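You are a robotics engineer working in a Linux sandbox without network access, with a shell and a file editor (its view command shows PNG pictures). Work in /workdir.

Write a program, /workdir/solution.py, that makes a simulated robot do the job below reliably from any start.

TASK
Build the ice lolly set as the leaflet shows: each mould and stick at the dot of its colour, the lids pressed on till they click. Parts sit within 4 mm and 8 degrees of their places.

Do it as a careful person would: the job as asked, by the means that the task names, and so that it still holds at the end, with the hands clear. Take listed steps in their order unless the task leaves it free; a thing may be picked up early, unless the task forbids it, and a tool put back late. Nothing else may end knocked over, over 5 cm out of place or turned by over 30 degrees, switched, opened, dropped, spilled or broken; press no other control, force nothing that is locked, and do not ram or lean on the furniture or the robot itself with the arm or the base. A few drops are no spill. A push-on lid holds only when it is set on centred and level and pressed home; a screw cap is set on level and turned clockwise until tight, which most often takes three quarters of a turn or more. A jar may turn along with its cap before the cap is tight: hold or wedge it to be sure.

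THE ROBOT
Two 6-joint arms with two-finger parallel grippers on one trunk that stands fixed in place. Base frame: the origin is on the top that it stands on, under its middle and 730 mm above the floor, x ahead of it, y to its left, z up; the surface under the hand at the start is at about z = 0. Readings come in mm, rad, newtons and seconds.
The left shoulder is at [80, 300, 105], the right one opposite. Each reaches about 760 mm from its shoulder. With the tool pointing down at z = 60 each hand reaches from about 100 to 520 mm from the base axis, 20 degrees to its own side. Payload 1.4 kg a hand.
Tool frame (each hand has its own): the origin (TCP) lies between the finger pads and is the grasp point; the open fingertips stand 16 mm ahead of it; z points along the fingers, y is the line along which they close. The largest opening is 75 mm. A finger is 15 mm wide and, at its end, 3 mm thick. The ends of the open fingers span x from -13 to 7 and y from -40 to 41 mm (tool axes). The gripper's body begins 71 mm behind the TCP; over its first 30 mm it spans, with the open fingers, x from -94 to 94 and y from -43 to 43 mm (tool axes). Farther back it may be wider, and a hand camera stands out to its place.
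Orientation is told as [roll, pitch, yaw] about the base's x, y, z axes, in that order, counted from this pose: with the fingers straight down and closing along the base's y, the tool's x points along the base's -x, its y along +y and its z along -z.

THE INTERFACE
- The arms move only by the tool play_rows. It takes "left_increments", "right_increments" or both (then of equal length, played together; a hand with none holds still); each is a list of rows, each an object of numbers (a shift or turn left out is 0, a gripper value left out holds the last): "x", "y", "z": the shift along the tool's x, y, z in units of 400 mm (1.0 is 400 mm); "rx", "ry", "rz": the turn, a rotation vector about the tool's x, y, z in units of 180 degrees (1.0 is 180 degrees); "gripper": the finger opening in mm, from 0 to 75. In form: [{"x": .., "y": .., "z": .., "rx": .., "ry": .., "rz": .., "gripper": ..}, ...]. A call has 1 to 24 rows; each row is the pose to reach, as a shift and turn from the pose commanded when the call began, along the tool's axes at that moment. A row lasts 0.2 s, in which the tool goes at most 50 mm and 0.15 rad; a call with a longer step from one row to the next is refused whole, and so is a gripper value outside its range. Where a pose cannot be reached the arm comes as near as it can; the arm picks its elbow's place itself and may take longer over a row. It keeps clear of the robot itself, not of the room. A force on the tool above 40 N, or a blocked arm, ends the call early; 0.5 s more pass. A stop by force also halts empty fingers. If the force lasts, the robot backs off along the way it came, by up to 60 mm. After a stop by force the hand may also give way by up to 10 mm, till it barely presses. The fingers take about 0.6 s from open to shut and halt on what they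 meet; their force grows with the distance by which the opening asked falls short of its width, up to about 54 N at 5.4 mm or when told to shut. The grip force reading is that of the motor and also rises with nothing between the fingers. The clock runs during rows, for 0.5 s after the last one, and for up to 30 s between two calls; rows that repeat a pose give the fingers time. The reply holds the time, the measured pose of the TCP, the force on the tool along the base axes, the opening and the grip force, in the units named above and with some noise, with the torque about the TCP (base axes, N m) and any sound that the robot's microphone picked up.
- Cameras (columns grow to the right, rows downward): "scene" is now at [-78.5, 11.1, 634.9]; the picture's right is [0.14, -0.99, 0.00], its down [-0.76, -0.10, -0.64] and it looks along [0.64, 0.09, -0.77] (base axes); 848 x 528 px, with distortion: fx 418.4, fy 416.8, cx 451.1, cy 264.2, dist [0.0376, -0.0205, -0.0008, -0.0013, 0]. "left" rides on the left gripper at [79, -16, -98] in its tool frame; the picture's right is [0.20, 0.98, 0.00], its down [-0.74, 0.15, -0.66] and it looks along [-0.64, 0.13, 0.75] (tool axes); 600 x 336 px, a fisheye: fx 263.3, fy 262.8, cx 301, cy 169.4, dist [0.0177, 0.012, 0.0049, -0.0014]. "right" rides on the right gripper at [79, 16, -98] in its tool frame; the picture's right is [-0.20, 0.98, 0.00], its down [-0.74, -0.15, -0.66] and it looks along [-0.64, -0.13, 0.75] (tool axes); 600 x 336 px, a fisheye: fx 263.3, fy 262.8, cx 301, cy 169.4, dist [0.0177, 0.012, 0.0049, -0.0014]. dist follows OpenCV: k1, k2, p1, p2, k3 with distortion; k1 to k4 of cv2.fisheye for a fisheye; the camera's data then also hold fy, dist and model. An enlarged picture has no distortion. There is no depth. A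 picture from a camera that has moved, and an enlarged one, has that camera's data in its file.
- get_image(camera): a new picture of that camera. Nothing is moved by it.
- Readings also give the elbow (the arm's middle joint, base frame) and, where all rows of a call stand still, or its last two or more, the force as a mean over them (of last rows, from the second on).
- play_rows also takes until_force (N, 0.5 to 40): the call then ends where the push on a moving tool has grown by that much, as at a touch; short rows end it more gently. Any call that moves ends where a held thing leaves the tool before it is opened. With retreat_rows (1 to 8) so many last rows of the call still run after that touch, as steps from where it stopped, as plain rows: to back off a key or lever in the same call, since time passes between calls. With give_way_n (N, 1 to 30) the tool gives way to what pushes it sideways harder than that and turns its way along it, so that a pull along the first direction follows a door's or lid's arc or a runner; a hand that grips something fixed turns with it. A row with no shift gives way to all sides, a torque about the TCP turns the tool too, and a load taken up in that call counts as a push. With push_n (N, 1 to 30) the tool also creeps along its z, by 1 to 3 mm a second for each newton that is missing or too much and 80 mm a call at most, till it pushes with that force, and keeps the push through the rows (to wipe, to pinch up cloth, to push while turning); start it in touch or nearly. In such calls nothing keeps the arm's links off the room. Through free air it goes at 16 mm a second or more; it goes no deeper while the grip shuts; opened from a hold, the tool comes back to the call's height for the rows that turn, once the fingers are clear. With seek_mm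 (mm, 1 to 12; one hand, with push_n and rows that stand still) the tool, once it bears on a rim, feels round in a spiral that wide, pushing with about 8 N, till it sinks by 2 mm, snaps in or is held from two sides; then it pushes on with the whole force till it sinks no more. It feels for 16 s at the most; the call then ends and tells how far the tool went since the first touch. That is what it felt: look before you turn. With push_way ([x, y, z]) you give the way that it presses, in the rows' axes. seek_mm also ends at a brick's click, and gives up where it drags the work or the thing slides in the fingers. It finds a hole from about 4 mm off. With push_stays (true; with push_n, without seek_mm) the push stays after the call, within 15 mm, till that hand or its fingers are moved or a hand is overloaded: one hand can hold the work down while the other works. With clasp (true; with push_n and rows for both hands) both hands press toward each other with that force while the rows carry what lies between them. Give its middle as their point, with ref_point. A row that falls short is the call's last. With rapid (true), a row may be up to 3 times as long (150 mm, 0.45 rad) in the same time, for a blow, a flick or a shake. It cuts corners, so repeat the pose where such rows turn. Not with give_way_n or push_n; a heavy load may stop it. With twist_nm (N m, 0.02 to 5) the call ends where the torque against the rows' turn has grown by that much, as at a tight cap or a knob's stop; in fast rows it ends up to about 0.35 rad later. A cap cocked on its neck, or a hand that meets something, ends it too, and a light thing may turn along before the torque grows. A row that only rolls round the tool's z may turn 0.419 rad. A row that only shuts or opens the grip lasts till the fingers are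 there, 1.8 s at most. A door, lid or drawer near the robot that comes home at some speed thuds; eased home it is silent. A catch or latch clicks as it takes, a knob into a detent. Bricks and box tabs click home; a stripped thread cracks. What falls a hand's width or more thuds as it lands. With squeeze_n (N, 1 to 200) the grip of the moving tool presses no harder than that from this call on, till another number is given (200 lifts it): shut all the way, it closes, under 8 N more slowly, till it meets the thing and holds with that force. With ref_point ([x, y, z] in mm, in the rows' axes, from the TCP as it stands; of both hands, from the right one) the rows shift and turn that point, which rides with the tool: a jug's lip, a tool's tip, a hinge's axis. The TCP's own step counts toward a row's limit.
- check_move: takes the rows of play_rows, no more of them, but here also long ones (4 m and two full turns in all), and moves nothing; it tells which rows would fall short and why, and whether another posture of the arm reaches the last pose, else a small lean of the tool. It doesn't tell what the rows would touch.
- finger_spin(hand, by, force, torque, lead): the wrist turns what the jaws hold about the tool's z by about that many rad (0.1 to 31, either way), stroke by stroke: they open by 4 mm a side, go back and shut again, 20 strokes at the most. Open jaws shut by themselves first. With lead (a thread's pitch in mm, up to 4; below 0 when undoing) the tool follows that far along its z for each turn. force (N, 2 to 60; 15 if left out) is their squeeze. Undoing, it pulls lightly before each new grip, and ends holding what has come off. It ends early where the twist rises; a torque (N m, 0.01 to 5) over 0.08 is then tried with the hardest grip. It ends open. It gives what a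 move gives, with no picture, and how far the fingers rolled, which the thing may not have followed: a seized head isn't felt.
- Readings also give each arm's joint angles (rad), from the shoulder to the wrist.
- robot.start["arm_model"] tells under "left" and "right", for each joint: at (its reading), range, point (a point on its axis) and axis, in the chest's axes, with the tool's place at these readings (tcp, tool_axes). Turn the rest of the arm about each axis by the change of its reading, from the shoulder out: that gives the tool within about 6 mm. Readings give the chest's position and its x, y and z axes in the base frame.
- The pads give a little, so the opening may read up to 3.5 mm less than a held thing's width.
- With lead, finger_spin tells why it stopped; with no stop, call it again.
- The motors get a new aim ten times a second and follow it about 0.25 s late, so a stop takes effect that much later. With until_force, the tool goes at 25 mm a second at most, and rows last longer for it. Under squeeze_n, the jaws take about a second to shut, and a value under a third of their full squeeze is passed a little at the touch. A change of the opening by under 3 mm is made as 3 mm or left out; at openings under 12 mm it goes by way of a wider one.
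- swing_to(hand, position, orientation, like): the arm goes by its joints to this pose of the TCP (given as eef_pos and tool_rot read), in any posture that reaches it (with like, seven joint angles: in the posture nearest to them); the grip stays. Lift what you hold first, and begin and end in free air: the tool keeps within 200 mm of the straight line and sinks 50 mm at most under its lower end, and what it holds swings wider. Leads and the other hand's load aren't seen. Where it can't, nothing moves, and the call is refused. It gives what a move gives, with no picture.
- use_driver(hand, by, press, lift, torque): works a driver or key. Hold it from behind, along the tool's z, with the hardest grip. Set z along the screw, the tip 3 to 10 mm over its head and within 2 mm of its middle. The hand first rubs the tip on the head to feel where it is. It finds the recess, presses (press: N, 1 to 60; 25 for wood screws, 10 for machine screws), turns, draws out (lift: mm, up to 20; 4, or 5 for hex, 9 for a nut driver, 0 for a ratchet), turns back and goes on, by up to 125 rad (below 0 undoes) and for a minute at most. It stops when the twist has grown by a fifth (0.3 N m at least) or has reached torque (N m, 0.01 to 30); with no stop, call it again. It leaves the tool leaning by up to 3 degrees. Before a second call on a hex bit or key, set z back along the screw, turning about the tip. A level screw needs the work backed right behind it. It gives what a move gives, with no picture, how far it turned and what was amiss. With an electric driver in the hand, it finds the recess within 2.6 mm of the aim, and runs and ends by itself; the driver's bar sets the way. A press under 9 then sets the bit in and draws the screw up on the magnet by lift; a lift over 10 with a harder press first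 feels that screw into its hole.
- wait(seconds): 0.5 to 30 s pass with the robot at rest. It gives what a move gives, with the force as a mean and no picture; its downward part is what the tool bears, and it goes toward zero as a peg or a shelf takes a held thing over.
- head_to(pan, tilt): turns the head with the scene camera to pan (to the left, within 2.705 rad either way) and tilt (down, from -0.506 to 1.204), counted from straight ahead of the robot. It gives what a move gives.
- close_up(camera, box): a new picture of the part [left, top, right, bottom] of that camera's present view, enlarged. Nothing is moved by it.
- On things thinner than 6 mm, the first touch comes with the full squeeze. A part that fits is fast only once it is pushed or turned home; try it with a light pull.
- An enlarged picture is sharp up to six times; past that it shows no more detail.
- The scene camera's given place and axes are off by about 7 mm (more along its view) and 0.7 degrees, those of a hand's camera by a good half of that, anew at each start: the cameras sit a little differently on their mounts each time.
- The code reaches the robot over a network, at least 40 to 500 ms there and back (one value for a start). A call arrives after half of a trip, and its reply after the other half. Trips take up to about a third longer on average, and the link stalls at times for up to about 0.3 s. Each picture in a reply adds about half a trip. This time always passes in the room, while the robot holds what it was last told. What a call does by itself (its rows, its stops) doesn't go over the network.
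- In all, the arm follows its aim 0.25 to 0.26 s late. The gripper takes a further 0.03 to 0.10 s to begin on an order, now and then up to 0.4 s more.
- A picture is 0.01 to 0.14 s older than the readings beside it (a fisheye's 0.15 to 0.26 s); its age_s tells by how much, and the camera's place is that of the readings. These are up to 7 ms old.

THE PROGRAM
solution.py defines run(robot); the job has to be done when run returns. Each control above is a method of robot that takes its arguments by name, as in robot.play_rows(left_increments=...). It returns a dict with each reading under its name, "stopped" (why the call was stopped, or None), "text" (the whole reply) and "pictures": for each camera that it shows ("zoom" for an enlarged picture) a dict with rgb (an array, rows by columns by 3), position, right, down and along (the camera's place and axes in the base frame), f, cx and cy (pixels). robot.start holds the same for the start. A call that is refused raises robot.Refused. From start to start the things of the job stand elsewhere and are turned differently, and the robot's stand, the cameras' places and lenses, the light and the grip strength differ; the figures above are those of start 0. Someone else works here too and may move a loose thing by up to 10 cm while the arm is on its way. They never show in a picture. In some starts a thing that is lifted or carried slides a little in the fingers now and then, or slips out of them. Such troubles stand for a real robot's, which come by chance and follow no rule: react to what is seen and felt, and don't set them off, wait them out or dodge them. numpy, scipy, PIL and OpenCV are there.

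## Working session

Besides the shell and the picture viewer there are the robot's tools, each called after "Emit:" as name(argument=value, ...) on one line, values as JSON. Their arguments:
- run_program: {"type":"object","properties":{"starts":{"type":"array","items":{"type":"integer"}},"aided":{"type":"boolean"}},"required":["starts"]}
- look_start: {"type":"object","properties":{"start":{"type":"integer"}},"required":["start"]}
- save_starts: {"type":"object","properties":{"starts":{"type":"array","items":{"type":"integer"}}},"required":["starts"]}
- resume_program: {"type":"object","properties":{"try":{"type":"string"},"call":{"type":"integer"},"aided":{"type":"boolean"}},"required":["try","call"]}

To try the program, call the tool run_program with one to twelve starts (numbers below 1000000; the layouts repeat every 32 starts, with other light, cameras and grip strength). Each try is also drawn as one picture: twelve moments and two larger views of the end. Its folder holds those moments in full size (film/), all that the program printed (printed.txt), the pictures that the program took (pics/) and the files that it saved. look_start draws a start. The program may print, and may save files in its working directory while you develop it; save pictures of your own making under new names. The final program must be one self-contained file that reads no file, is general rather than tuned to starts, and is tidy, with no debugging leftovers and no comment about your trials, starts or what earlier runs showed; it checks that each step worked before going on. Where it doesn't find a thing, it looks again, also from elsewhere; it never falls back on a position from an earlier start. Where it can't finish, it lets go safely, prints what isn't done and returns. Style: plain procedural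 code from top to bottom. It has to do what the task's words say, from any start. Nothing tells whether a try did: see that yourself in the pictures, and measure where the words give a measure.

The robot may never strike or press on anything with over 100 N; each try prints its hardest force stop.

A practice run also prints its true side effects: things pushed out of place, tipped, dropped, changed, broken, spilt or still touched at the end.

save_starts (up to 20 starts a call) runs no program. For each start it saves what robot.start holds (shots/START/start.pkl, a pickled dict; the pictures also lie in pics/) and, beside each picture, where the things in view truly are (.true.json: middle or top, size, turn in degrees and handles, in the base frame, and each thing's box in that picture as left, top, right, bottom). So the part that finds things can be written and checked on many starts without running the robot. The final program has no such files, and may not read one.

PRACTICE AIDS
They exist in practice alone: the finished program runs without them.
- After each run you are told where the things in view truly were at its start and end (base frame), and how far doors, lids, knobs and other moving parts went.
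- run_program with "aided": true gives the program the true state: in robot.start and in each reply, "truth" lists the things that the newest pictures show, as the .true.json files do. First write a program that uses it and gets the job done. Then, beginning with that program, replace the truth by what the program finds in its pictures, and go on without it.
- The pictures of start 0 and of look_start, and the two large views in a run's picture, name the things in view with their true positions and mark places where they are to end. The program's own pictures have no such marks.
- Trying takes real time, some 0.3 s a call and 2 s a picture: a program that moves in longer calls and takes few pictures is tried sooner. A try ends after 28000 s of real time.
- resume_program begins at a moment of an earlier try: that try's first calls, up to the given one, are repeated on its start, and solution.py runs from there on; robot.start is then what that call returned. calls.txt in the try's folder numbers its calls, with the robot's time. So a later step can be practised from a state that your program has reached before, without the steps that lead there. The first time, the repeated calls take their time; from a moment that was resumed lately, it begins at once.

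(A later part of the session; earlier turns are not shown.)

Emit:
run_program(starts=[128,129,130,131,132,133,134,135,136,137,138,156])

```text
start 128: the program ran to its end; ended at 1045 s after 802 calls; force stops 0; side effects: none; picture: runs/052_start128/film.png
truly, at the start (base frame, mm): lolly stand base middle [322.0, 51.0, 13.0], turned -81.0 degrees; end frame middle [370.0, -266.0, 43.0], turned 0.0 degrees; end frame middle [435.0, -266.0, 43.0], turned 0.0 degrees; mould deck middle [340.0, -170.0, 24.0], turned 0.0 degrees; lolly mould middle [379.0, 516.0, 38.0], turned 46.0 degrees; lolly stick middle [393.0, 344.0, 58.0], turned 0.0 degrees; lolly mould middle [540.0, 356.0, 11.0], turned 164.0 degrees; lolly stick middle [287.0, 344.0, 58.0], turned 0.0 degrees; lolly mould middle [295.0, 473.0, 38.0], turned -112.0 degrees; lolly stick middle [449.0, 344.0, 58.0], turned 0.0 degrees; lolly mould middle [394.0, 418.0, 47.0], turned 0.0 degrees; lolly stick middle [341.0, 344.0, 58.0], turned 0.0 degrees; lolly mould middle [208.0, 483.0, 38.0], turned -105.0 degrees; lolly stick middle [233.0, 344.0, 58.0], turned 0.0 degrees; lolly filler middle [392.0, -364.0, 32.0], turned -83.0 degrees; drip lid middle [286.0, 266.0, 17.0], turned 0.0 degrees
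truly, at the end (base frame, mm): lolly stand base middle [322.0, 51.0, 13.0], turned -81.0 degrees; end frame middle [301.0, 182.0, 46.0], turned 99.0 degrees; end frame middle [342.0, -79.0, 46.0], turned 99.0 degrees; mould deck middle [321.0, 52.0, 65.0], turned -81.0 degrees; lolly mould middle [306.0, 150.0, 50.0], turned -81.0 degrees; lolly stick middle [306.0, 150.0, 85.0], turned -80.0 degrees; lolly mould middle [311.0, 111.0, 50.0], turned 99.0 degrees; lolly stick middle [311.0, 111.0, 85.0], turned -81.0 degrees; lolly mould middle [317.0, 72.0, 50.0], turned 99.0 degrees; lolly stick middle [318.0, 72.0, 85.0], turned -81.0 degrees; lolly mould middle [324.0, 31.0, 50.0], turned -81.0 degrees; lolly stick middle [324.0, 32.0, 85.0], turned -81.0 degrees; lolly mould middle [330.0, -8.0, 50.0], turned 99.0 degrees; lolly stick middle [330.0, -8.0, 85.0], turned -81.0 degrees; lolly filler middle [338.0, -48.0, 66.0], turned 1.0 degrees; drip lid middle [330.0, -8.0, 89.0], turned -81.0 degrees
The set is built.
seated 19 calls 802 real 1001

start 129: the program ran to its end; ended at 1891 s after 1269 calls; force stops 0; side effects: none; picture: runs/052_start129/film.png
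truly, at the start (base frame, mm): lolly stand base middle [331.0, 42.0, 13.0], turned -79.0 degrees; end frame middle [370.0, -266.0, 43.0], turned 0.0 degrees; end frame middle [435.0, -266.0, 43.0], turned 0.0 degrees; mould deck middle [340.0, -170.0, 24.0], turned 0.0 degrees; lolly mould middle [360.0, 466.0, 38.0], turned -90.0 degrees; lolly stick middle [393.0, 344.0, 58.0], turned 0.0 degrees; lolly mould middle [527.0, 409.0, 38.0], turned -147.0 degrees; lolly stick middle [287.0, 344.0, 58.0], turned 0.0 degrees; lolly mould middle [280.0, 500.0, 38.0], turned -67.0 degrees; lolly stick middle [449.0, 344.0, 58.0], turned 0.0 degrees; lolly mould middle [394.0, 418.0, 47.0], turned 0.0 degrees; lolly stick middle [341.0, 344.0, 58.0], turned 0.0 degrees; lolly mould middle [233.0, 489.0, 11.0], turned -89.0 degrees; lolly stick middle [233.0, 344.0, 58.0], turned 0.0 degrees; lolly filler middle [281.0, -351.0, 32.0], turned 62.0 degrees; drip lid middle [282.0, 291.0, 17.0], turned -12.0 degrees
truly, at the end (base frame, mm): lolly stand base middle [331.0, 42.0, 13.0], turned -79.0 degrees; end frame middle [305.0, 171.0, 46.0], turned 101.0 degrees; end frame middle [357.0, -87.0, 46.0], turned 101.0 degrees; mould deck middle [332.0, 43.0, 65.0], turned -79.0 degrees; lolly mould middle [312.0, 141.0, 50.0], turned -79.0 degrees; lolly stick middle [312.0, 141.0, 85.0], turned -78.0 degrees; lolly mould middle [320.0, 101.0, 50.0], turned 101.0 degrees; lolly stick middle [319.0, 101.0, 85.0], turned -80.0 degrees; lolly mould middle [328.0, 62.0, 50.0], turned -79.0 degrees; lolly stick middle [328.0, 62.0, 85.0], turned -79.0 degrees; lolly mould middle [336.0, 23.0, 50.0], turned -79.0 degrees; lolly stick middle [336.0, 23.0, 85.0], turned -79.0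 degrees; lolly mould middle [344.0, -16.0, 50.0], turned 101.0 degrees; lolly stick middle [344.0, -16.0, 85.0], turned -79.0 degrees; lolly filler middle [352.0, -57.0, 66.0], turned -92.0 degrees; drip lid middle [344.0, -16.0, 89.0], turned -79.0 degrees
Trying again: the left arm was stopped: out of reach
Trying again: something is in the way of the white lid
Trying again: something is in the way of the white lid
Trying again: something is in the way of the white lid
Trying again: the white lid does not go in
Trying again: the white lid is not where it was
Trying again: the pink filler does not go in
Trying again: the pink filler does not go in
Trying again: the pink filler does not go in
The set is built.
seated 19 calls 1269 real 1592

start 130: the program ran to its end; ended at 979 s after 774 calls; force stops 0; side effects: none; picture: runs/052_start130/film.png
truly, at the start (base frame, mm): lolly stand base middle [386.0, -3.0, 13.0], turned -89.0 degrees; end frame middle [410.0, -310.0, 43.0], turned 0.0 degrees; end frame middle [475.0, -311.0, 43.0], turned 0.0 degrees; mould deck middle [380.0, -214.0, 24.0], turned 0.0 degrees; lolly mould middle [390.0, 368.0, 47.0], turned 0.0 degrees; lolly stick middle [443.0, 294.0, 58.0], turned 0.0 degrees; lolly mould middle [535.0, 438.0, 38.0], turned 162.0 degrees; lolly stick middle [337.0, 294.0, 58.0], turned 0.0 degrees; lolly mould middle [366.0, 466.0, 38.0], turned -159.0 degrees; lolly stick middle [499.0, 294.0, 58.0], turned 0.0 degrees; lolly mould middle [441.0, 437.0, 38.0], turned -73.0 degrees; lolly stick middle [391.0, 294.0, 58.0], turned 0.0 degrees; lolly mould middle [228.0, 401.0, 38.0], turned 149.0 degrees; lolly stick middle [283.0, 294.0, 58.0], turned 0.0 degrees; lolly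 filler middle [192.0, -365.0, 32.0], turned -11.0 degrees; drip lid middle [336.0, 216.0, 17.0], turned 0.0 degrees
truly, at the end (base frame, mm): lolly stand base middle [386.0, -3.0, 13.0], turned -89.0 degrees; end frame middle [384.0, 129.0, 46.0], turned 91.0 degrees; end frame middle [387.0, -135.0, 46.0], turned 91.0 degrees; mould deck middle [385.0, -3.0, 65.0], turned -89.0 degrees; lolly mould middle [384.0, 97.0, 50.0], turned -89.0 degrees; lolly stick middle [383.0, 97.0, 85.0], turned -89.0 degrees; lolly mould middle [384.0, 56.0, 50.0], turned 91.0 degrees; lolly stick middle [384.0, 56.0, 85.0], turned -89.0 degrees; lolly mould middle [385.0, 17.0, 50.0], turned 91.0 degrees; lolly stick middle [385.0, 17.0, 85.0], turned -89.0 degrees; lolly mould middle [385.0, -24.0, 50.0], turned -89.0 degrees; lolly stick middle [385.0, -24.0, 85.0], turned -88.0 degrees; lolly mould middle [386.0, -64.0, 50.0], turned 91.0 degrees; lolly stick middle [385.0, -64.0, 85.0], turned -90.0 degrees; lolly filler middle [386.0, -105.0, 66.0], turned -102.0 degrees; drip lid middle [386.0, -64.0, 89.0], turned -90.0 degrees
The set is built.
seated 19 calls 774 real 951

start 131: the program ran to its end; ended at 938 s after 955 calls; force stops 0; side effects: none; picture: runs/052_start131/film.png
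truly, at the start (base frame, mm): lolly stand base middle [373.0, -4.0, 13.0], turned -93.0 degrees; end frame middle [371.0, -357.0, 43.0], turned -18.0 degrees; end frame middle [433.0, -377.0, 43.0], turned -18.0 degrees; mould deck middle [372.0, -256.0, 24.0], turned -18.0 degrees; lolly mould middle [390.0, 368.0, 47.0], turned 0.0 degrees; lolly stick middle [443.0, 294.0, 58.0], turned 0.0 degrees; lolly mould middle [593.0, 366.0, 38.0], turned -46.0 degrees; lolly stick middle [337.0, 294.0, 58.0], turned 0.0 degrees; lolly mould middle [355.0, 467.0, 38.0], turned -18.0 degrees; lolly stick middle [499.0, 294.0, 58.0], turned 0.0 degrees; lolly mould middle [444.0, 368.0, 47.0], turned 0.0 degrees; lolly stick middle [391.0, 294.0, 58.0], turned 0.0 degrees; lolly mould middle [289.0, 431.0, 38.0], turned -36.0 degrees; lolly stick middle [283.0, 294.0, 58.0], turned 0.0 degrees; lolly filler middle [653.0, -282.0, 32.0], turned -179.0 degrees; drip lid middle [336.0, 216.0, 17.0], turned 0.0 degrees
truly, at the end (base frame, mm): lolly stand base middle [373.0, -4.0, 13.0], turned -93.0 degrees; end frame middle [380.0, 128.0, 46.0], turned 87.0 degrees; end frame middle [366.0, -136.0, 46.0], turned 87.0 degrees; mould deck middle [374.0, -4.0, 65.0], turned -93.0 degrees; lolly mould middle [379.0, 96.0, 50.0], turned -93.0 degrees; lolly stick middle [379.0, 95.0, 85.0], turned -92.0 degrees; lolly mould middle [377.0, 56.0, 50.0], turned -93.0 degrees; lolly stick middle [377.0, 55.0, 85.0], turned -92.0 degrees; lolly mould middle [375.0, 16.0, 50.0], turned -93.0 degrees; lolly stick middle [375.0, 15.0, 85.0], turned -93.0 degrees; lolly mould middle [373.0, -24.0, 50.0], turned -93.0 degrees; lolly stick middle [373.0, -24.0, 85.0], turned -93.0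 degrees; lolly mould middle [371.0, -64.0, 50.0], turned -93.0 degrees; lolly stick middle [371.0, -65.0, 85.0], turned -93.0 degrees; lolly filler middle [370.0, -106.0, 66.0], turned -116.0 degrees; drip lid middle [371.0, -64.0, 89.0], turned -93.0 degrees
Trying again: the right arm was stopped: stopped in row 5 (right hand): the held thing left the tool; the commanded pose is now the measured one
Trying again: the white lid does not go in
The set is built.
seated 19 calls 955 real 1038

start 132: the program ran to its end; ended at 886 s after 819 calls; force stops 0; side effects: none; picture: runs/052_start132/film.png
truly, at the start (base frame, mm): lolly stand base middle [382.0, -1.0, 13.0], turned -92.0 degrees; end frame middle [379.0, -353.0, 43.0], turned -17.0 degrees; end frame middle [441.0, -372.0, 43.0], turned -17.0 degrees; mould deck middle [379.0, -252.0, 24.0], turned -17.0 degrees; lolly mould middle [390.0, 368.0, 47.0], turned 0.0 degrees; lolly stick middle [443.0, 294.0, 58.0], turned 0.0 degrees; lolly mould middle [505.0, 421.0, 38.0], turned -13.0 degrees; lolly stick middle [337.0, 294.0, 58.0], turned 0.0 degrees; lolly mould middle [336.0, 368.0, 47.0], turned 0.0 degrees; lolly stick middle [499.0, 294.0, 58.0], turned 0.0 degrees; lolly mould middle [444.0, 368.0, 47.0], turned 0.0 degrees; lolly stick middle [391.0, 294.0, 58.0], turned 0.0 degrees; lolly mould middle [241.0, 352.0, 38.0], turned -10.0 degrees; lolly stick middle [283.0, 294.0, 58.0], turned 0.0 degrees; lolly filler middle [474.0, -90.0, 32.0], turned 110.0 degrees; drip lid middle [336.0, 216.0, 17.0], turned 0.0 degrees
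truly, at the end (base frame, mm): lolly stand base middle [381.0, -1.0, 13.0], turned -93.0 degrees; end frame middle [387.0, 131.0, 46.0], turned 87.0 degrees; end frame middle [375.0, -132.0, 46.0], turned 87.0 degrees; mould deck middle [381.0, 0.0, 65.0], turned -93.0 degrees; lolly mould middle [386.0, 99.0, 50.0], turned -92.0 degrees; lolly stick middle [386.0, 100.0, 85.0], turned -92.0 degrees; lolly mould middle [384.0, 60.0, 50.0], turned -93.0 degrees; lolly stick middle [384.0, 60.0, 85.0], turned -93.0 degrees; lolly mould middle [381.0, 20.0, 50.0], turned -93.0 degrees; lolly stick middle [381.0, 20.0, 85.0], turned -93.0 degrees; lolly mould middle [379.0, -20.0, 50.0], turned -93.0 degrees; lolly stick middle [379.0, -20.0, 85.0], turned -92.0 degrees; lolly mould middle [378.0, -60.0, 50.0], turned -93.0 degrees; lolly stick middle [377.0, -61.0, 85.0], turned -92.0 degrees; lolly filler middle [376.0, -102.0, 66.0], turned 95.0 degrees; drip lid middle [378.0, -60.0, 89.0], turned -93.0 degrees
The set is built.
seated 19 calls 819 real 940

start 133: the program ran to its end; ended at 957 s after 790 calls; force stops 0; side effects: none; picture: runs/052_start133/film.png
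truly, at the start (base frame, mm): lolly stand base middle [379.0, -19.0, 13.0], turned -97.0 degrees; end frame middle [387.0, -332.0, 43.0], turned -3.0 degrees; end frame middle [452.0, -336.0, 43.0], turned -3.0 degrees; mould deck middle [363.0, -235.0, 24.0], turned -3.0 degrees; lolly mould middle [388.0, 436.0, 38.0], turned -54.0 degrees; lolly stick middle [443.0, 294.0, 58.0], turned 0.0 degrees; lolly mould middle [519.0, 438.0, 19.0], turned 11.0 degrees; lolly stick middle [337.0, 294.0, 58.0], turned 0.0 degrees; lolly mould middle [336.0, 368.0, 47.0], turned 0.0 degrees; lolly stick middle [499.0, 294.0, 58.0], turned 0.0 degrees; lolly mould middle [444.0, 368.0, 47.0], turned 0.0 degrees; lolly stick middle [391.0, 294.0, 58.0], turned 0.0 degrees; lolly mould middle [220.0, 347.0, 38.0], turned -8.0 degrees; lolly stick middle [283.0, 294.0, 58.0], turned 0.0 degrees; lolly filler middle [483.0, -59.0, 32.0], turned 13.0 degrees; drip lid middle [336.0, 216.0, 17.0], turned 0.0 degrees
truly, at the end (base frame, mm): lolly stand base middle [379.0, -19.0, 13.0], turned -97.0 degrees; end frame middle [395.0, 112.0, 46.0], turned 83.0 degrees; end frame middle [363.0, -150.0, 46.0], turned 83.0 degrees; mould deck middle [379.0, -19.0, 65.0], turned -97.0 degrees; lolly mould middle [392.0, 80.0, 50.0], turned -97.0 degrees; lolly stick middle [392.0, 80.0, 85.0], turned -96.0 degrees; lolly mould middle [387.0, 40.0, 50.0], turned -97.0 degrees; lolly stick middle [387.0, 40.0, 85.0], turned -97.0 degrees; lolly mould middle [382.0, 1.0, 50.0], turned -97.0 degrees; lolly stick middle [382.0, 1.0, 85.0], turned -96.0 degrees; lolly mould middle [377.0, -39.0, 50.0], turned -97.0 degrees; lolly stick middle [377.0, -39.0, 85.0], turned -97.0 degrees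; lolly mould middle [372.0, -79.0, 50.0], turned -97.0 degrees; lolly stick middle [372.0, -79.0, 85.0], turned -96.0 degrees; lolly filler middle [367.0, -121.0, 66.0], turned -2.0 degrees; drip lid middle [377.0, -39.0, 89.0], turned -98.0 degrees
The set is built.
seated 19 calls 790 real 972

start 134: the program ran to its end; ended at 974 s after 821 calls; force stops 0; side effects: none; picture: runs/052_start134/film.png
truly, at the start (base frame, mm): lolly stand base middle [329.0, 48.0, 13.0], turned -90.0 degrees; end frame middle [370.0, -266.0, 43.0], turned 0.0 degrees; end frame middle [435.0, -266.0, 43.0], turned 0.0 degrees; mould deck middle [340.0, -170.0, 24.0], turned 0.0 degrees; lolly mould middle [340.0, 418.0, 47.0], turned 0.0 degrees; lolly stick middle [393.0, 344.0, 58.0], turned 0.0 degrees; lolly mould middle [490.0, 471.0, 38.0], turned 23.0 degrees; lolly stick middle [287.0, 344.0, 58.0], turned 0.0 degrees; lolly mould middle [305.0, 486.0, 11.0], turned 172.0 degrees; lolly stick middle [449.0, 344.0, 58.0], turned 0.0 degrees; lolly mould middle [372.0, 476.0, 38.0], turned 113.0 degrees; lolly stick middle [341.0, 344.0, 58.0], turned 0.0 degrees; lolly mould middle [157.0, 443.0, 19.0], turned 90.0 degrees; lolly stick middle [233.0, 344.0, 58.0], turned 0.0 degrees; lolly filler middle [393.0, -368.0, 32.0], turned -95.0 degrees; drip lid middle [286.0, 266.0, 17.0], turned 0.0 degrees
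truly, at the end (base frame, mm): lolly stand base middle [329.0, 48.0, 13.0], turned -90.0 degrees; end frame middle [330.0, -83.0, 46.0], turned 90.0 degrees; end frame middle [329.0, 181.0, 46.0], turned 90.0 degrees; mould deck middle [329.0, 49.0, 65.0], turned -90.0 degrees; lolly mould middle [329.0, 149.0, 50.0], turned -90.0 degrees; lolly stick middle [329.0, 149.0, 85.0], turned -90.0 degrees; lolly mould middle [330.0, 109.0, 50.0], turned -90.0 degrees; lolly stick middle [330.0, 109.0, 85.0], turned -90.0 degrees; lolly mould middle [330.0, 69.0, 50.0], turned 90.0 degrees; lolly stick middle [330.0, 69.0, 85.0], turned -89.0 degrees; lolly mould middle [330.0, 29.0, 50.0], turned 90.0 degrees; lolly stick middle [329.0, 29.0, 85.0], turned -90.0 degrees; lolly mould middle [330.0, -11.0, 50.0], turned -90.0 degrees; lolly stick middle [330.0, -11.0, 85.0], turned -90.0 degrees; lolly filler middle [330.0, -53.0, 66.0], turned -7.0 degrees; drip lid middle [330.0, 29.0, 89.0], turned -90.0 degrees
The set is built.
seated 19 calls 821 real 989

start 135: the program ran to its end; ended at 905 s after 843 calls; force stops 0; side effects: none; picture: runs/052_start135/film.png
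truly, at the start (base frame, mm): lolly stand base middle [412.0, 4.0, 13.0], turned -89.0 degrees; end frame middle [401.0, -314.0, 43.0], turned 6.0 degrees; end frame middle [465.0, -307.0, 43.0], turned 6.0 degrees; mould deck middle [361.0, -221.0, 24.0], turned 6.0 degrees; lolly mould middle [392.0, 466.0, 38.0], turned -142.0 degrees; lolly stick middle [430.0, 291.0, 58.0], turned 2.0 degrees; lolly mould middle [567.0, 373.0, 38.0], turned -14.0 degrees; lolly stick middle [324.0, 288.0, 58.0], turned 2.0 degrees; lolly mould middle [312.0, 412.0, 38.0], turned 175.0 degrees; lolly stick middle [486.0, 293.0, 58.0], turned 2.0 degrees; lolly mould middle [429.0, 365.0, 47.0], turned 2.0 degrees; lolly stick middle [378.0, 290.0, 58.0], turned 2.0 degrees; lolly mould middle [238.0, 410.0, 38.0], turned 147.0 degrees; lolly stick middle [270.0, 287.0, 58.0], turned 2.0 degrees; lolly filler middle [346.0, -342.0, 41.0], turned -21.0 degrees; drip lid middle [325.0, 210.0, 17.0], turned 2.0 degrees
truly, at the end (base frame, mm): lolly stand base middle [412.0, 4.0, 13.0], turned -89.0 degrees; end frame middle [408.0, 136.0, 46.0], turned 91.0 degrees; end frame middle [414.0, -128.0, 46.0], turned 91.0 degrees; mould deck middle [411.0, 5.0, 65.0], turned -89.0 degrees; lolly mould middle [409.0, 104.0, 50.0], turned 91.0 degrees; lolly stick middle [409.0, 104.0, 85.0], turned -88.0 degrees; lolly mould middle [409.0, 65.0, 50.0], turned -89.0 degrees; lolly stick middle [409.0, 65.0, 85.0], turned -88.0 degrees; lolly mould middle [410.0, 25.0, 50.0], turned 91.0 degrees; lolly stick middle [410.0, 25.0, 85.0], turned -88.0 degrees; lolly mould middle [411.0, -15.0, 50.0], turned -89.0 degrees; lolly stick middle [411.0, -15.0, 85.0], turned -87.0 degrees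; lolly mould middle [412.0, -55.0, 50.0], turned 91.0 degrees; lolly stick middle [413.0, -55.0, 85.0], turned -88.0 degrees; lolly filler middle [413.0, -97.0, 66.0], turned 118.0 degrees; drip lid middle [412.0, -55.0, 89.0], turned -88.0 degrees
Trying again: the pink filler is not where it was
The set is built.
seated 19 calls 843 real 956

start 136: the program ran to its end; ended at 912 s after 865 calls; force stops 0; side effects: none; picture: runs/052_start136/film.png
truly, at the start (base frame, mm): lolly stand base middle [330.0, 50.0, 13.0], turned -90.0 degrees; end frame middle [359.0, -290.0, 43.0], turned -5.0 degrees; end frame middle [424.0, -296.0, 43.0], turned -5.0 degrees; mould deck middle [337.0, -192.0, 24.0], turned -5.0 degrees; lolly mould middle [342.0, 437.0, 47.0], turned 0.0 degrees; lolly stick middle [395.0, 364.0, 58.0], turned 0.0 degrees; lolly mould middle [499.0, 405.0, 38.0], turned 138.0 degrees; lolly stick middle [289.0, 363.0, 58.0], turned 0.0 degrees; lolly mould middle [286.0, 509.0, 11.0], turned 84.0 degrees; lolly stick middle [451.0, 364.0, 58.0], turned 0.0 degrees; lolly mould middle [430.0, 508.0, 11.0], turned -87.0 degrees; lolly stick middle [343.0, 363.0, 58.0], turned 0.0 degrees; lolly mould middle [188.0, 473.0, 38.0], turned -23.0 degrees; lolly stick middle [235.0, 363.0, 58.0], turned 0.0 degrees; lolly filler middle [276.0, -359.0, 13.0], turned -161.0 degrees; drip lid middle [253.0, 274.0, 17.0], turned -4.0 degrees
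truly, at the end (base frame, mm): lolly stand base middle [330.0, 50.0, 13.0], turned -90.0 degrees; end frame middle [330.0, 182.0, 46.0], turned 90.0 degrees; end frame middle [330.0, -82.0, 46.0], turned 90.0 degrees; mould deck middle [331.0, 50.0, 65.0], turned -90.0 degrees; lolly mould middle [331.0, 150.0, 50.0], turned -90.0 degrees; lolly stick middle [331.0, 149.0, 85.0], turned -89.0 degrees; lolly mould middle [331.0, 110.0, 50.0], turned 90.0 degrees; lolly stick middle [332.0, 109.0, 85.0], turned -89.0 degrees; lolly mould middle [331.0, 69.0, 50.0], turned 90.0 degrees; lolly stick middle [331.0, 69.0, 85.0], turned -89.0 degrees; lolly mould middle [331.0, 29.0, 50.0], turned -90.0 degrees; lolly stick middle [331.0, 29.0, 85.0], turned -89.0 degrees; lolly mould middle [331.0, -10.0, 50.0], turned 90.0 degrees; lolly stick middle [331.0, -11.0, 85.0], turned -88.0 degrees; lolly filler middle [332.0, -52.0, 66.0], turned -5.0 degrees; drip lid middle [331.0, -10.0, 89.0], turned -90.0 degrees
The set is built.
seated 19 calls 865 real 1037

start 137: the program ran to its end; ended at 872 s after 652 calls; force stops 0; side effects: lm lid3 is still touched; picture: runs/052_start137/film.png
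truly, at the start (base frame, mm): lolly stand base middle [380.0, 63.0, 13.0], turned -90.0 degrees; end frame middle [393.0, -276.0, 43.0], turned 7.0 degrees; end frame middle [457.0, -267.0, 43.0], turned 7.0 degrees; mould deck middle [351.0, -184.0, 24.0], turned 7.0 degrees; lolly mould middle [390.0, 418.0, 47.0], turned 0.0 degrees; lolly stick middle [443.0, 344.0, 58.0], turned 0.0 degrees; lolly mould middle [593.0, 417.0, 11.0], turned 171.0 degrees; lolly stick middle [337.0, 344.0, 58.0], turned 0.0 degrees; lolly mould middle [336.0, 418.0, 47.0], turned 0.0 degrees; lolly stick middle [499.0, 344.0, 58.0], turned 0.0 degrees; lolly mould middle [409.0, 481.0, 38.0], turned 116.0 degrees; lolly stick middle [391.0, 344.0, 58.0], turned 0.0 degrees; lolly mould middle [270.0, 468.0, 38.0], turned 128.0 degrees; lolly stick middle [283.0, 344.0, 58.0], turned 0.0 degrees; lolly filler middle [494.0, -55.0, 32.0], turned 151.0 degrees; drip lid middle [336.0, 266.0, 17.0], turned 0.0 degrees
truly, at the end (base frame, mm): lolly stand base middle [380.0, 63.0, 13.0], turned -90.0 degrees; end frame middle [380.0, 195.0, 46.0], turned 90.0 degrees; end frame middle [379.0, -69.0, 46.0], turned 90.0 degrees; mould deck middle [379.0, 63.0, 65.0], turned -90.0 degrees; lolly mould middle [380.0, 162.0, 50.0], turned -90.0 degrees; lolly stick middle [443.0, 344.0, 58.0], turned 0.0 degrees; lolly mould middle [379.0, 123.0, 50.0], turned 90.0 degrees; lolly stick middle [336.0, 344.0, 58.0], turned 0.0 degrees; lolly mould middle [379.0, 83.0, 50.0], turned -90.0 degrees; lolly stick middle [498.0, 344.0, 58.0], turned 0.0 degrees; lolly mould middle [379.0, 44.0, 50.0], turned 90.0 degrees; lolly stick middle [390.0, 344.0, 58.0], turned 0.0 degrees; lolly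 mould middle [379.0, 3.0, 50.0], turned 90.0 degrees; lolly stick middle [283.0, 344.0, 58.0], turned 0.0 degrees; lolly filler middle [494.0, -55.0, 32.0], turned 151.0 degrees; drip lid middle [379.0, 3.0, 89.0], turned -90.0 degrees
Trying again: the white lid is not where it was
Trying again: no lid can be taken hold of
Trying again: no lid can be taken hold of
Trying again: no lid can be taken hold of
Trying again: no lid can be taken hold of
Trying again: no lid can be taken hold of
Trying again: no lid can be taken hold of
Trying again: no lid can be taken hold of
Giving up: no lid can be taken hold of
Not in place: purple stick, yellow stick, red stick, orange stick, green stick, pink filler, white lid
seated 12 calls 652 real 851

start 138: the program ran to its end; ended at 1048 s after 820 calls; force stops 0; side effects: none; picture: runs/052_start138/film.png
truly, at the start (base frame, mm): lolly stand base middle [378.0, -4.0, 13.0], turned -83.0 degrees; end frame middle [411.0, -310.0, 43.0], turned 1.0 degrees; end frame middle [476.0, -310.0, 43.0], turned 1.0 degrees; mould deck middle [380.0, -215.0, 24.0], turned 1.0 degrees; lolly mould middle [378.0, 460.0, 38.0], turned 137.0 degrees; lolly stick middle [443.0, 294.0, 58.0], turned 0.0 degrees; lolly mould middle [529.0, 453.0, 11.0], turned 70.0 degrees; lolly stick middle [337.0, 294.0, 58.0], turned 0.0 degrees; lolly mould middle [336.0, 368.0, 47.0], turned 0.0 degrees; lolly stick middle [499.0, 294.0, 58.0], turned 0.0 degrees; lolly mould middle [460.0, 457.0, 38.0], turned -44.0 degrees; lolly stick middle [391.0, 294.0, 58.0], turned 0.0 degrees; lolly mould middle [202.0, 411.0, 38.0], turned -154.0 degrees; lolly stick middle [283.0, 294.0, 58.0], turned 0.0 degrees; lolly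 filler middle [431.0, -418.0, 32.0], turned -8.0 degrees; drip lid middle [336.0, 216.0, 17.0], turned 0.0 degrees
truly, at the end (base frame, mm): lolly stand base middle [378.0, -4.0, 13.0], turned -83.0 degrees; end frame middle [363.0, 127.0, 46.0], turned 97.0 degrees; end frame middle [393.0, -135.0, 46.0], turned 97.0 degrees; mould deck middle [378.0, -3.0, 65.0], turned -83.0 degrees; lolly mould middle [366.0, 96.0, 50.0], turned 97.0 degrees; lolly stick middle [367.0, 96.0, 85.0], turned -83.0 degrees; lolly mould middle [371.0, 57.0, 50.0], turned -84.0 degrees; lolly stick middle [371.0, 57.0, 85.0], turned -83.0 degrees; lolly mould middle [375.0, 16.0, 50.0], turned -83.0 degrees; lolly stick middle [375.0, 16.0, 85.0], turned -82.0 degrees; lolly mould middle [380.0, -24.0, 50.0], turned -84.0 degrees; lolly stick middle [380.0, -24.0, 85.0], turned -83.0 degrees; lolly mould middle [385.0, -63.0, 50.0], turned 96.0 degrees; lolly stick middle [385.0, -63.0, 85.0], turned -84.0 degrees; lolly filler middle [391.0, -105.0, 66.0], turned -176.0 degrees; drip lid middle [380.0, -24.0, 89.0], turned -83.0 degrees
The set is built.
seated 19 calls 820 real 1011

start 156: the program ran to its end; ended at 1131 s after 802 calls; force stops 0; side effects: none; picture: runs/052_start156/film.png
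truly, at the start (base frame, mm): lolly stand base middle [377.0, 7.0, 13.0], turned -100.0 degrees; end frame middle [391.0, -313.0, 43.0], turned -2.0 degrees; end frame middle [456.0, -315.0, 43.0], turned -2.0 degrees; mould deck middle [364.0, -216.0, 24.0], turned -2.0 degrees; lolly mould middle [426.0, 460.0, 38.0], turned 42.0 degrees; lolly stick middle [445.0, 294.0, 58.0], turned 0.0 degrees; lolly mould middle [544.0, 326.0, 38.0], turned 137.0 degrees; lolly stick middle [337.0, 294.0, 58.0], turned 0.0 degrees; lolly mould middle [341.0, 460.0, 38.0], turned 17.0 degrees; lolly stick middle [499.0, 294.0, 58.0], turned 0.0 degrees; lolly mould middle [467.0, 393.0, 47.0], turned -143.0 degrees; lolly stick middle [391.0, 294.0, 58.0], turned 0.0 degrees; lolly mould middle [289.0, 429.0, 38.0], turned -84.0 degrees; lolly stick middle [283.0, 294.0, 58.0], turned 0.0 degrees; lolly filler middle [308.0, -341.0, 41.0], turned 48.0 degrees; drip lid middle [311.0, 242.0, 17.0], turned 34.0 degrees
truly, at the end (base frame, mm): lolly stand base middle [377.0, 7.0, 13.0], turned -100.0 degrees; end frame middle [355.0, -123.0, 46.0], turned 80.0 degrees; end frame middle [400.0, 137.0, 46.0], turned 80.0 degrees; mould deck middle [377.0, 6.0, 65.0], turned -99.0 degrees; lolly mould middle [393.0, 105.0, 50.0], turned -100.0 degrees; lolly stick middle [393.0, 105.0, 85.0], turned -100.0 degrees; lolly mould middle [387.0, 65.0, 50.0], turned 80.0 degrees; lolly stick middle [386.0, 65.0, 85.0], turned -100.0 degrees; lolly mould middle [380.0, 26.0, 50.0], turned -99.0 degrees; lolly stick middle [379.0, 26.0, 85.0], turned -99.0 degrees; lolly mould middle [373.0, -13.0, 50.0], turned 80.0 degrees; lolly stick middle [373.0, -13.0, 85.0], turned -99.0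 degrees; lolly mould middle [368.0, -53.0, 50.0], turned 80.0 degrees; lolly stick middle [368.0, -53.0, 85.0], turned -100.0 degrees; lolly filler middle [360.0, -95.0, 66.0], turned -149.0 degrees; drip lid middle [393.0, 105.0, 89.0], turned -100.0 degrees
Trying again: the white lid has moved
Trying again: the white lid has moved
Trying again: the left arm was stopped: stopped in row 5 (left hand): the held thing left the tool; the commanded pose is now the measured one
Trying again: the purple stick is not where it was
The set is built.
seated 19 calls 802 real 1081
```

```bash
cd /workdir; grep -n "PLAN\|PRINT\|FORGET\|PLACED\|TEXT" runs/052_start137/log.txt | cut -c1-230 | tail -40; echo; n=$(grep -n "is not where it was" runs/052_start137/log.txt | head -1 | cut -d: -f1); sed -n "$((n-8)),$((n+50))p" runs/052_start137/log.txt | cut -c1-230
```

```text
100:[160 245s 230r] PLACED blue frame [382.8 -64.5  45.9] yaw -89.6 tilt 0.2 m 0.96/190 off [-0.2 -0.3 -0.1]
101:[162 245s 233r] PLAN blue deck [ 354.6 -179.5   24. ] yaw 7.8 tilt 0.0 m 0.85/1368 x 0 right cost 1.8 skew 0 tilt 32 ['17 [ 0.  -7.  10.5] [ 0.   0.5 -0.9]'] 
120:[193 284s 269r] PLACED blue deck [383.   67.5  65.3] yaw -89.8 tilt 0.1 m 0.99/2176 off [-0.2  0.1  0.3]
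121:[195 284s 273r] PLAN purple mould [270.2 471.5  37.5] yaw -231.1 tilt 0.0 m 0.91/184 x 60 left cost 2.9 skew 0 tilt 31 ['22 [ 0.   6.8 75.4] [ 0.  -0.5 -0.9]'] 
143:[226 329s 312r] PLACED purple mould [382.6   7.7  50.5] yaw 90.0 tilt 0.1 m 0.91/261 off [-0.6 -0.2  1.1]
144:[228 329s 317r] PLAN yellow mould [409.2 485.9  37.5] yaw -243.4 tilt 0.0 m 0.84/184 x 20 left cost 2.9 skew 0 tilt 29 ['22 [ 0.   7.9 78.2] [ 0.  -0.5 -0.9]'] 
165:[261 374s 357r] PLACED yellow mould [380.7  47.6  51. ] yaw -270.0 tilt 0.3 m 0.83/206 off [-0.5 -1.9  1.5]
166:[263 374s 360r] PLAN red mould [337.1 422.9  46.5] yaw 1.1 tilt 0.0 m 0.99/176 x -20 left cost 2.7 skew 0 tilt 34 ['22 [ 0.  -8.1 76.3] [ 0.   0.6 -0.8]'] 
187:[294 415s 397r] PLACED red mould [380.8  87.6  50.4] yaw -90.2 tilt 0.1 m 0.78/210 off [-0.5 -1.6  0.9]
188:[296 415s 400r] PLAN green mould [391.1 423.   46.5] yaw 0.6 tilt 0.0 m 1.00/156 x -100 left cost 2.4 skew 0 tilt 18 ['22 [ 0.  -5.5 78.3] [ 0.   0.3 -1. ]'] 
209:[331 462s 442r] PLACED green mould [381.4 167.3  49.6] yaw -90.0 tilt 0.1 m 0.72/249 off [-0.2 -0.4  0.1]
210:[333 462s 447r] PLAN orange mould [593.1 423.3  10.6] yaw -9.6 tilt 87.0 m 0.88/222 x -60 left cost 7.4 skew 0 tilt 31 ['36 [-9.5  0.  16.6] [0.9 0.  0.5]', '40 [ 9.8  0.  76.7] [-0.6  0.  -0.8]'] meet
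241:[382 532s 509r] PLACED orange mould [381.5 127.1  49.2] yaw -89.6 tilt 0.1 m 0.91/176 off [ 0.  -0.9 -0.3]
242:[384 532s 514r] PLAN white lid [283.4 269.9  16.5] yaw 0.3 tilt 0.0 m 0.98/228 x 60 left cost 3.9 skew 0 tilt 13 ['48 [-4.6  0.  21.7] [ 0.2  0.  -1. ]'] 
247:[389 545s 522r] FORGET come_to white lid [280.1 268.9  15.3] yaw 4.2 tilt 5.7 m 0.21/405
248:[389 545s 522r] PRINT Trying again: the white lid is not where it was
253:[402 552s 538r] PLAN white lid [337.4 270.3  16.5] yaw 0.4 tilt 0.0 m 0.97/223 x 60 left cost 3.1 skew 0 tilt 22 ['48 [-5.6  0.  19.1] [ 0.4  0.  -0.9]'] 
269:[433 601s 576r]    TEXT ['heard: snap']
273:[438 606s 582r] PLACED white lid [382.2   7.8  88.3] yaw -89.6 tilt 0.2 m 0.98/311 off [-0.6 -0.2 -0.2]
274:[440 606s 585r] PLAN white lid [391.4 270.6  16.5] yaw 0.5 tilt 0.0 m 0.98/218 x 20 left cost 2.8 skew 0 tilt 19 ['48 [-5.5  0.  20.3] [ 0.3  0.  -0.9]'] 
290:[466 647s 620r]    TEXT ['heard: snap']
294:[471 652s 625r] PLACED white lid [381.6  47.8  88.7] yaw -89.6 tilt 0.3 m 0.91/304 off [-0.6 -0.8  0.2]
295:[473 652s 628r] PLAN white lid [445.5 271.   16.5] yaw 0.4 tilt 0.0 m 0.97/212 x -20 left cost 2.8 skew 0 tilt 18 ['48 [-5.5  0.  20.8] [ 0.3  0.  -0.9]'] 
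311:[502 695s 665r]    TEXT ['heard: snap']
315:[507 700s 672r] PLACED white lid [381.6  88.   88.6] yaw -89.5 tilt 0.3 m 0.98/311 off [-0.8 -0.6  0.1]
316:[509 700s 676r] PLAN white lid [279.2 299.7  16.5] yaw -0.2 tilt 0.0 m 0.98/232 x -100 left cost 3.7 skew 0 tilt 10 ['28 [ 0.   3.8 20.8] [ 0.  -0.2 -1. ]'] 
332:[540 747s 718r]    TEXT ['heard: snap']
336:[545 752s 724r] PLACED white lid [380.9 166.9  89.2] yaw -269.8 tilt 0.1 m 0.98/314 off [ 0.4 -1.1  0.7]
338:[588 759s 738r] PLAN DRAG white lid [651.5 323.8   7.5] yaw 66.4 tilt 0.0 m 0.99/214 left 8.443547839797851 [-74.7  62.7] [ 58.7 -30.4 -75. ]
346:[603 800s 750r] FORGET leave white lid [576.6 386.7   7.5] yaw 66.3 tilt 0.0 m 0.00/277
350:[612 807s 765r] PRINT Trying again: no lid can be taken hold of
356:[633 838s 808r] PRINT Trying again: no lid can be taken hold of
357:[636 843s 815r] PRINT Trying again: no lid can be taken hold of
358:[639 848s 822r] PRINT Trying again: no lid can be taken hold of
359:[642 852s 829r] PRINT Trying again: no lid can be taken hold of
360:[645 857s 836r] PRINT Trying again: no lid can be taken hold of
361:[648 862s 843r] PRINT Trying again: no lid can be taken hold of
362:[651 867s 849r] PRINT Giving up: no lid can be taken hold of
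363:[652 872s 851r] PRINT Not in place: purple stick, yellow stick, red stick, orange stick, green stick, pink filler, white lid
366:[652 872s 851r] PRINT seated 12 calls 652 real 851

[382 532s 509r]   look place hand [-0.5 -0.3  0.   0.   0.  -0. ] | [-0.3 -0.4 -0.3  0.1  0.   0.2] | mould 0.91/176 deck 0.99/539
[382 532s 509r] PLACED orange mould [381.5 127.1  49.2] yaw -89.6 tilt 0.1 m 0.91/176 off [ 0.  -0.9 -0.3]
[384 532s 514r] PLAN white lid [283.4 269.9  16.5] yaw 0.3 tilt 0.0 m 0.98/228 x 60 left cost 3.9 skew 0 tilt 13 ['48 [-4.6  0.  21.7] [ 0.2  0.  -1. ]'] 
[384 532s 514r]     route right 62 gaps 36 29 29 [ 0.  -0.6  1.2  1.4  0.   0. ]
[385 540s 516r]     route left 34 gaps 26 17 17 [-0.2 -0.2  2.2  0.9  0.   0.2]
[387 545s 518r]     settle (3, 2) x 1 z 67.7 left [ 0.8  0.3 -0.4] 0.2deg F [ 0.5 -0.5  1.5]
[389 545s 522r]   look come_to hand [-0.5 -1.4 -0.7 -0.  -0.   0. ] | [-4.  -1.5  0.1  0.5  0.   0.8] | lid 0.20/417
[389 545s 522r] FORGET come_to white lid [280.1 268.9  15.3] yaw 4.2 tilt 5.7 m 0.21/405
[389 545s 522r] PRINT Trying again: the white lid is not where it was
[390 548s 523r]     route left 35 gaps 13 13 28 [ 0.  -0.6  1.2  1.4  0.   0. ]
[394 552s 528r]   stand [-0.1 -0.1  0.   0.   0.   0. ] 0.30
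[401 552s 537r] survey ('scene',) missing []
[401 552s 537r]     white lid [279.2 299.7  16.5] yaw -0.2 tilt 0.0 m 0.98/232
[402 552s 538r] PLAN white lid [337.4 270.3  16.5] yaw 0.4 tilt 0.0 m 0.97/223 x 60 left cost 3.1 skew 0 tilt 22 ['48 [-5.6  0.  19.1] [ 0.4  0.  -0.9]'] 
[402 552s 538r]     route left 36 gaps 27 17 17 [-0.1 -0.1  2.2  0.7  0.1  0.1]
[404 564s 540r]     settle (3, 2) x 1 z 65.1 left [ 0.4  0.6 -0.7] 0.2deg F [ 1.5 -0.7  2.2]
[406 564s 543r]   look come_to hand [-0.3 -1.2 -0.6  0.  -0.1 -0. ] | [-0.3 -0.2  0.2  0.1  0.   0. ] | lid 0.99/413
[407 566s 543r]     settle (1.5, 3) x 1 z 52.4 left [ 0.3 -0.4  0.7] 0.2deg F [-1.5  0.5  1. ]
[408 568s 544r]     settle (1.1, 4) x 1 z 28.4 left [-0.4  0.2  0.5] 0.2deg F [1.  0.2 1.6]
[409 569s 544r]     fingers 0 45 -> 47.1 41.2
[412 572s 549r]   look see_held hand [ 0.1  0.5  0.7 -0.  -0.   0. ] | [-0.3 -0.6  0.8 -0.1  0.1 -0.1] | lid 0.80/264
[412 572s 549r]     route left 49 gaps 21 21 21 [-0.7  0.5  1.1  1.2 -0.3 -0.8]
[415 578s 556r]   stand [-0. -0.  0.  0.  0.  0.] 0.31
[417 578s 559r]   look aim hand [-1.3 -2.2 -0.3  0.2 -0.3 -0.3] | [-0.5  0.   0.7  0.  -0.3  0.2] [-0.  -0.3  0.   0.  -0.   0.1] | lid 0.87/188 base 0.47/257 deck 0.95/669 mould 0.87/217 mould 0.95/242
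[418 582s 560r]     settle (2, 2) x 1 z 119.3 left [ 0.  -0.9 -0.9] 0.1deg F [ 5.5 -2.8  1.3]
[420 584s 562r]     settle (1.2, 3) x 2 z 110.3 left [-1.1  0.2  0.6] 0.1deg F [-2.2  2.2 -2.2]
[422 584s 565r]   look aim hand [-0.  -1.3  0.3 -0.  -0.3  0.2] | [ 0.1  0.1 -0.1 -0.  -0.  -0. ] [ 0.1 -0.1  0.   0.   0.  -0.1] | lid 0.86/174 base 0.45/262 deck 0.99/607 mould 0.87/132 mould 0.91/223
[429 593s 570r]     settle (0.6, 7) x 7 z 107.2 left [0.2 0.7 0.9] 0.1deg F [ 0.2  1.2 -1.6]
[432 597s 574r]     press 8 moved [-0.4  1.  -0.5] high -0.1 clicks 0
[433 601s 576r]    TEXT ['heard: snap']
[434 603s 578r]     press 22 moved [ 0.2  0.2 -1.2] high -1.3 clicks 1
[435 604s 579r]     fingers 57.0 -> 57.0 0.2
[438 606s 582r]   look place hand [ 0.2 -2.  -0.2 -0.1  0.   0.2] | [ 0.  -0.2 -0.2 -0.2  0.1  0.1] | lid 0.98/311 mould 0.76/88
[438 606s 582r] PLACED white lid [382.2   7.8  88.3] yaw -89.6 tilt 0.2 m 0.98/311 off [-0.6 -0.2 -0.2]
[440 606s 585r] PLAN white lid [391.4 270.6  16.5] yaw 0.5 tilt 0.0 m 0.98/218 x 20 left cost 2.8 skew 0 tilt 19 ['48 [-5.5  0.  20.3] [ 0.3  0.  -0.9]'] 
[440 606s 585r]     route left 49 gaps 31 16 16 [-0.1  0.1  1.9  0.8  0.   0.1]
[443 616s 588r]     settle (3, 2) x 1 z 66.3 left [ 0.2 -0.7 -0.8] 0.3deg F [ 0.8 -0.6  2. ]
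[445 616s 590r]   look come_to hand [ 0.3 -0.6 -0.1 -0.  -0.2  0.1] | [-0.2 -0.1  0.1  0.1  0.1 -0.1] | lid 0.98/414
[446 619s 591r]     settle (1.5, 3) x 1 z 53.5 left [ 0.2 -0.3 -0.4] 0.2deg F [1.4 1.2 2.8]
[447 620s 591r]     settle (1.1, 4) x 1 z 29.5 left [ 0.2 -0.3 -0.1] 0.1deg F [ 1.1 -0.2  1.8]
[448 622s 593r]     fingers 0 45 -> 47.1 41.1
[451 624s 597r]   look see_held hand [-1.3 -0.3  0.4  0.1 -0.  -0.1] | [-1.4 -0.2  1.7  0.2 -0.5 -0. ] | lid 0.86/295
[451 624s 597r]     route left 57 gaps 22 20 20 [-0.6  0.5  1.2  1.3 -0.3 -0.9]
[454 631s 603r]   stand [-0.1  0.4  0.  -0.   0.   0. ] 0.30
[456 631s 607r]   look aim hand [-1.7 -2.8 -1.   0.4 -0.2 -0.3] | [-0.5  0.1  0.6  0.   0.2  0.2] [ 0.  0.  0.  0. -0. -0.] | lid 0.82/201 base 0.63/417 deck 0.99/886 mould 0.84/74 mould 0.89/203 mould 0.85/232 lid 0.98/151
[457 635s 608r]     settle (2, 2) x 1 z 121.9 left [-0.5  1.1 -0.1] 0.2deg F [ 4.4 -3.8  2.1]
[458 636s 608r]     settle (1.2, 3) x 1 z 112.9 left [ 0.1  0.5 -0.5] 0.1deg F [ 2.1 -2.7  1.6]
[460 636s 611r]   look aim hand [ 0.1 -0.8  0.3  0.  -0.1  0.1] | [-0.1 -0.   0.2  0.  -0.3 -0. ] [ 0.1 -0.2  0.   0.  -0.  -0. ] | lid 0.77/185 base 0.57/389 deck 0.96/766 mould 0.86/59 mould 0.79/117 mould 0.82/213 lid 0.98/196
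[462 640s 613r]     settle (0.6, 7) x 2 z 110.1 left [-0.3 -0.  -0.9] 0.2deg F [-3.6  2.9 -2.1]
[465 644s 617r]     press 8 moved [-0.  -0.2 -0.3] high -0.5 clicks 1
[466 647s 620r]    TEXT ['heard: snap']
[467 649s 621r]     press 22 moved [-0.6 -0.6 -1.3] high -1.8 clicks 2
[468 650s 622r]     fingers 57.0 -> 57.0 0.0
[471 652s 625r]   look place hand [ 0.6 -1.7  0.1 -0.  -0.   0.1] | [-0.1 -0.1  0.2 -0.3  0.1  0.2] | lid 0.91/304 mould 0.86/83
[471 652s 625r] PLACED white lid [381.6  47.8  88.7] yaw -89.6 tilt 0.3 m 0.91/304 off [-0.6 -0.8  0.2]
[473 652s 628r] PLAN white lid [445.5 271.   16.5] yaw 0.4 tilt 0.0 m 0.97/212 x -20 left cost 2.8 skew 0 tilt 18 ['48 [-5.5  0.  20.8] [ 0.3  0.  -0.9]'] 
[473 652s 628r]     route left 50 gaps 33 16 16 [-0.1  0.3  1.7  0.9  0.   0.1]
[475 661s 630r]     settle (3, 2) x 1 z 66.8 left [ 0.7 -0.8 -1. ] 0.3deg F [ 2.3 -0.4  0.7]
[477 661s 633r]   look come_to hand [-0.  -0.5  0.4 -0.  -0.2  0.1] | [-0.2 -0.1  0.1  0.1  0.   0. ] | lid 0.99/397
```

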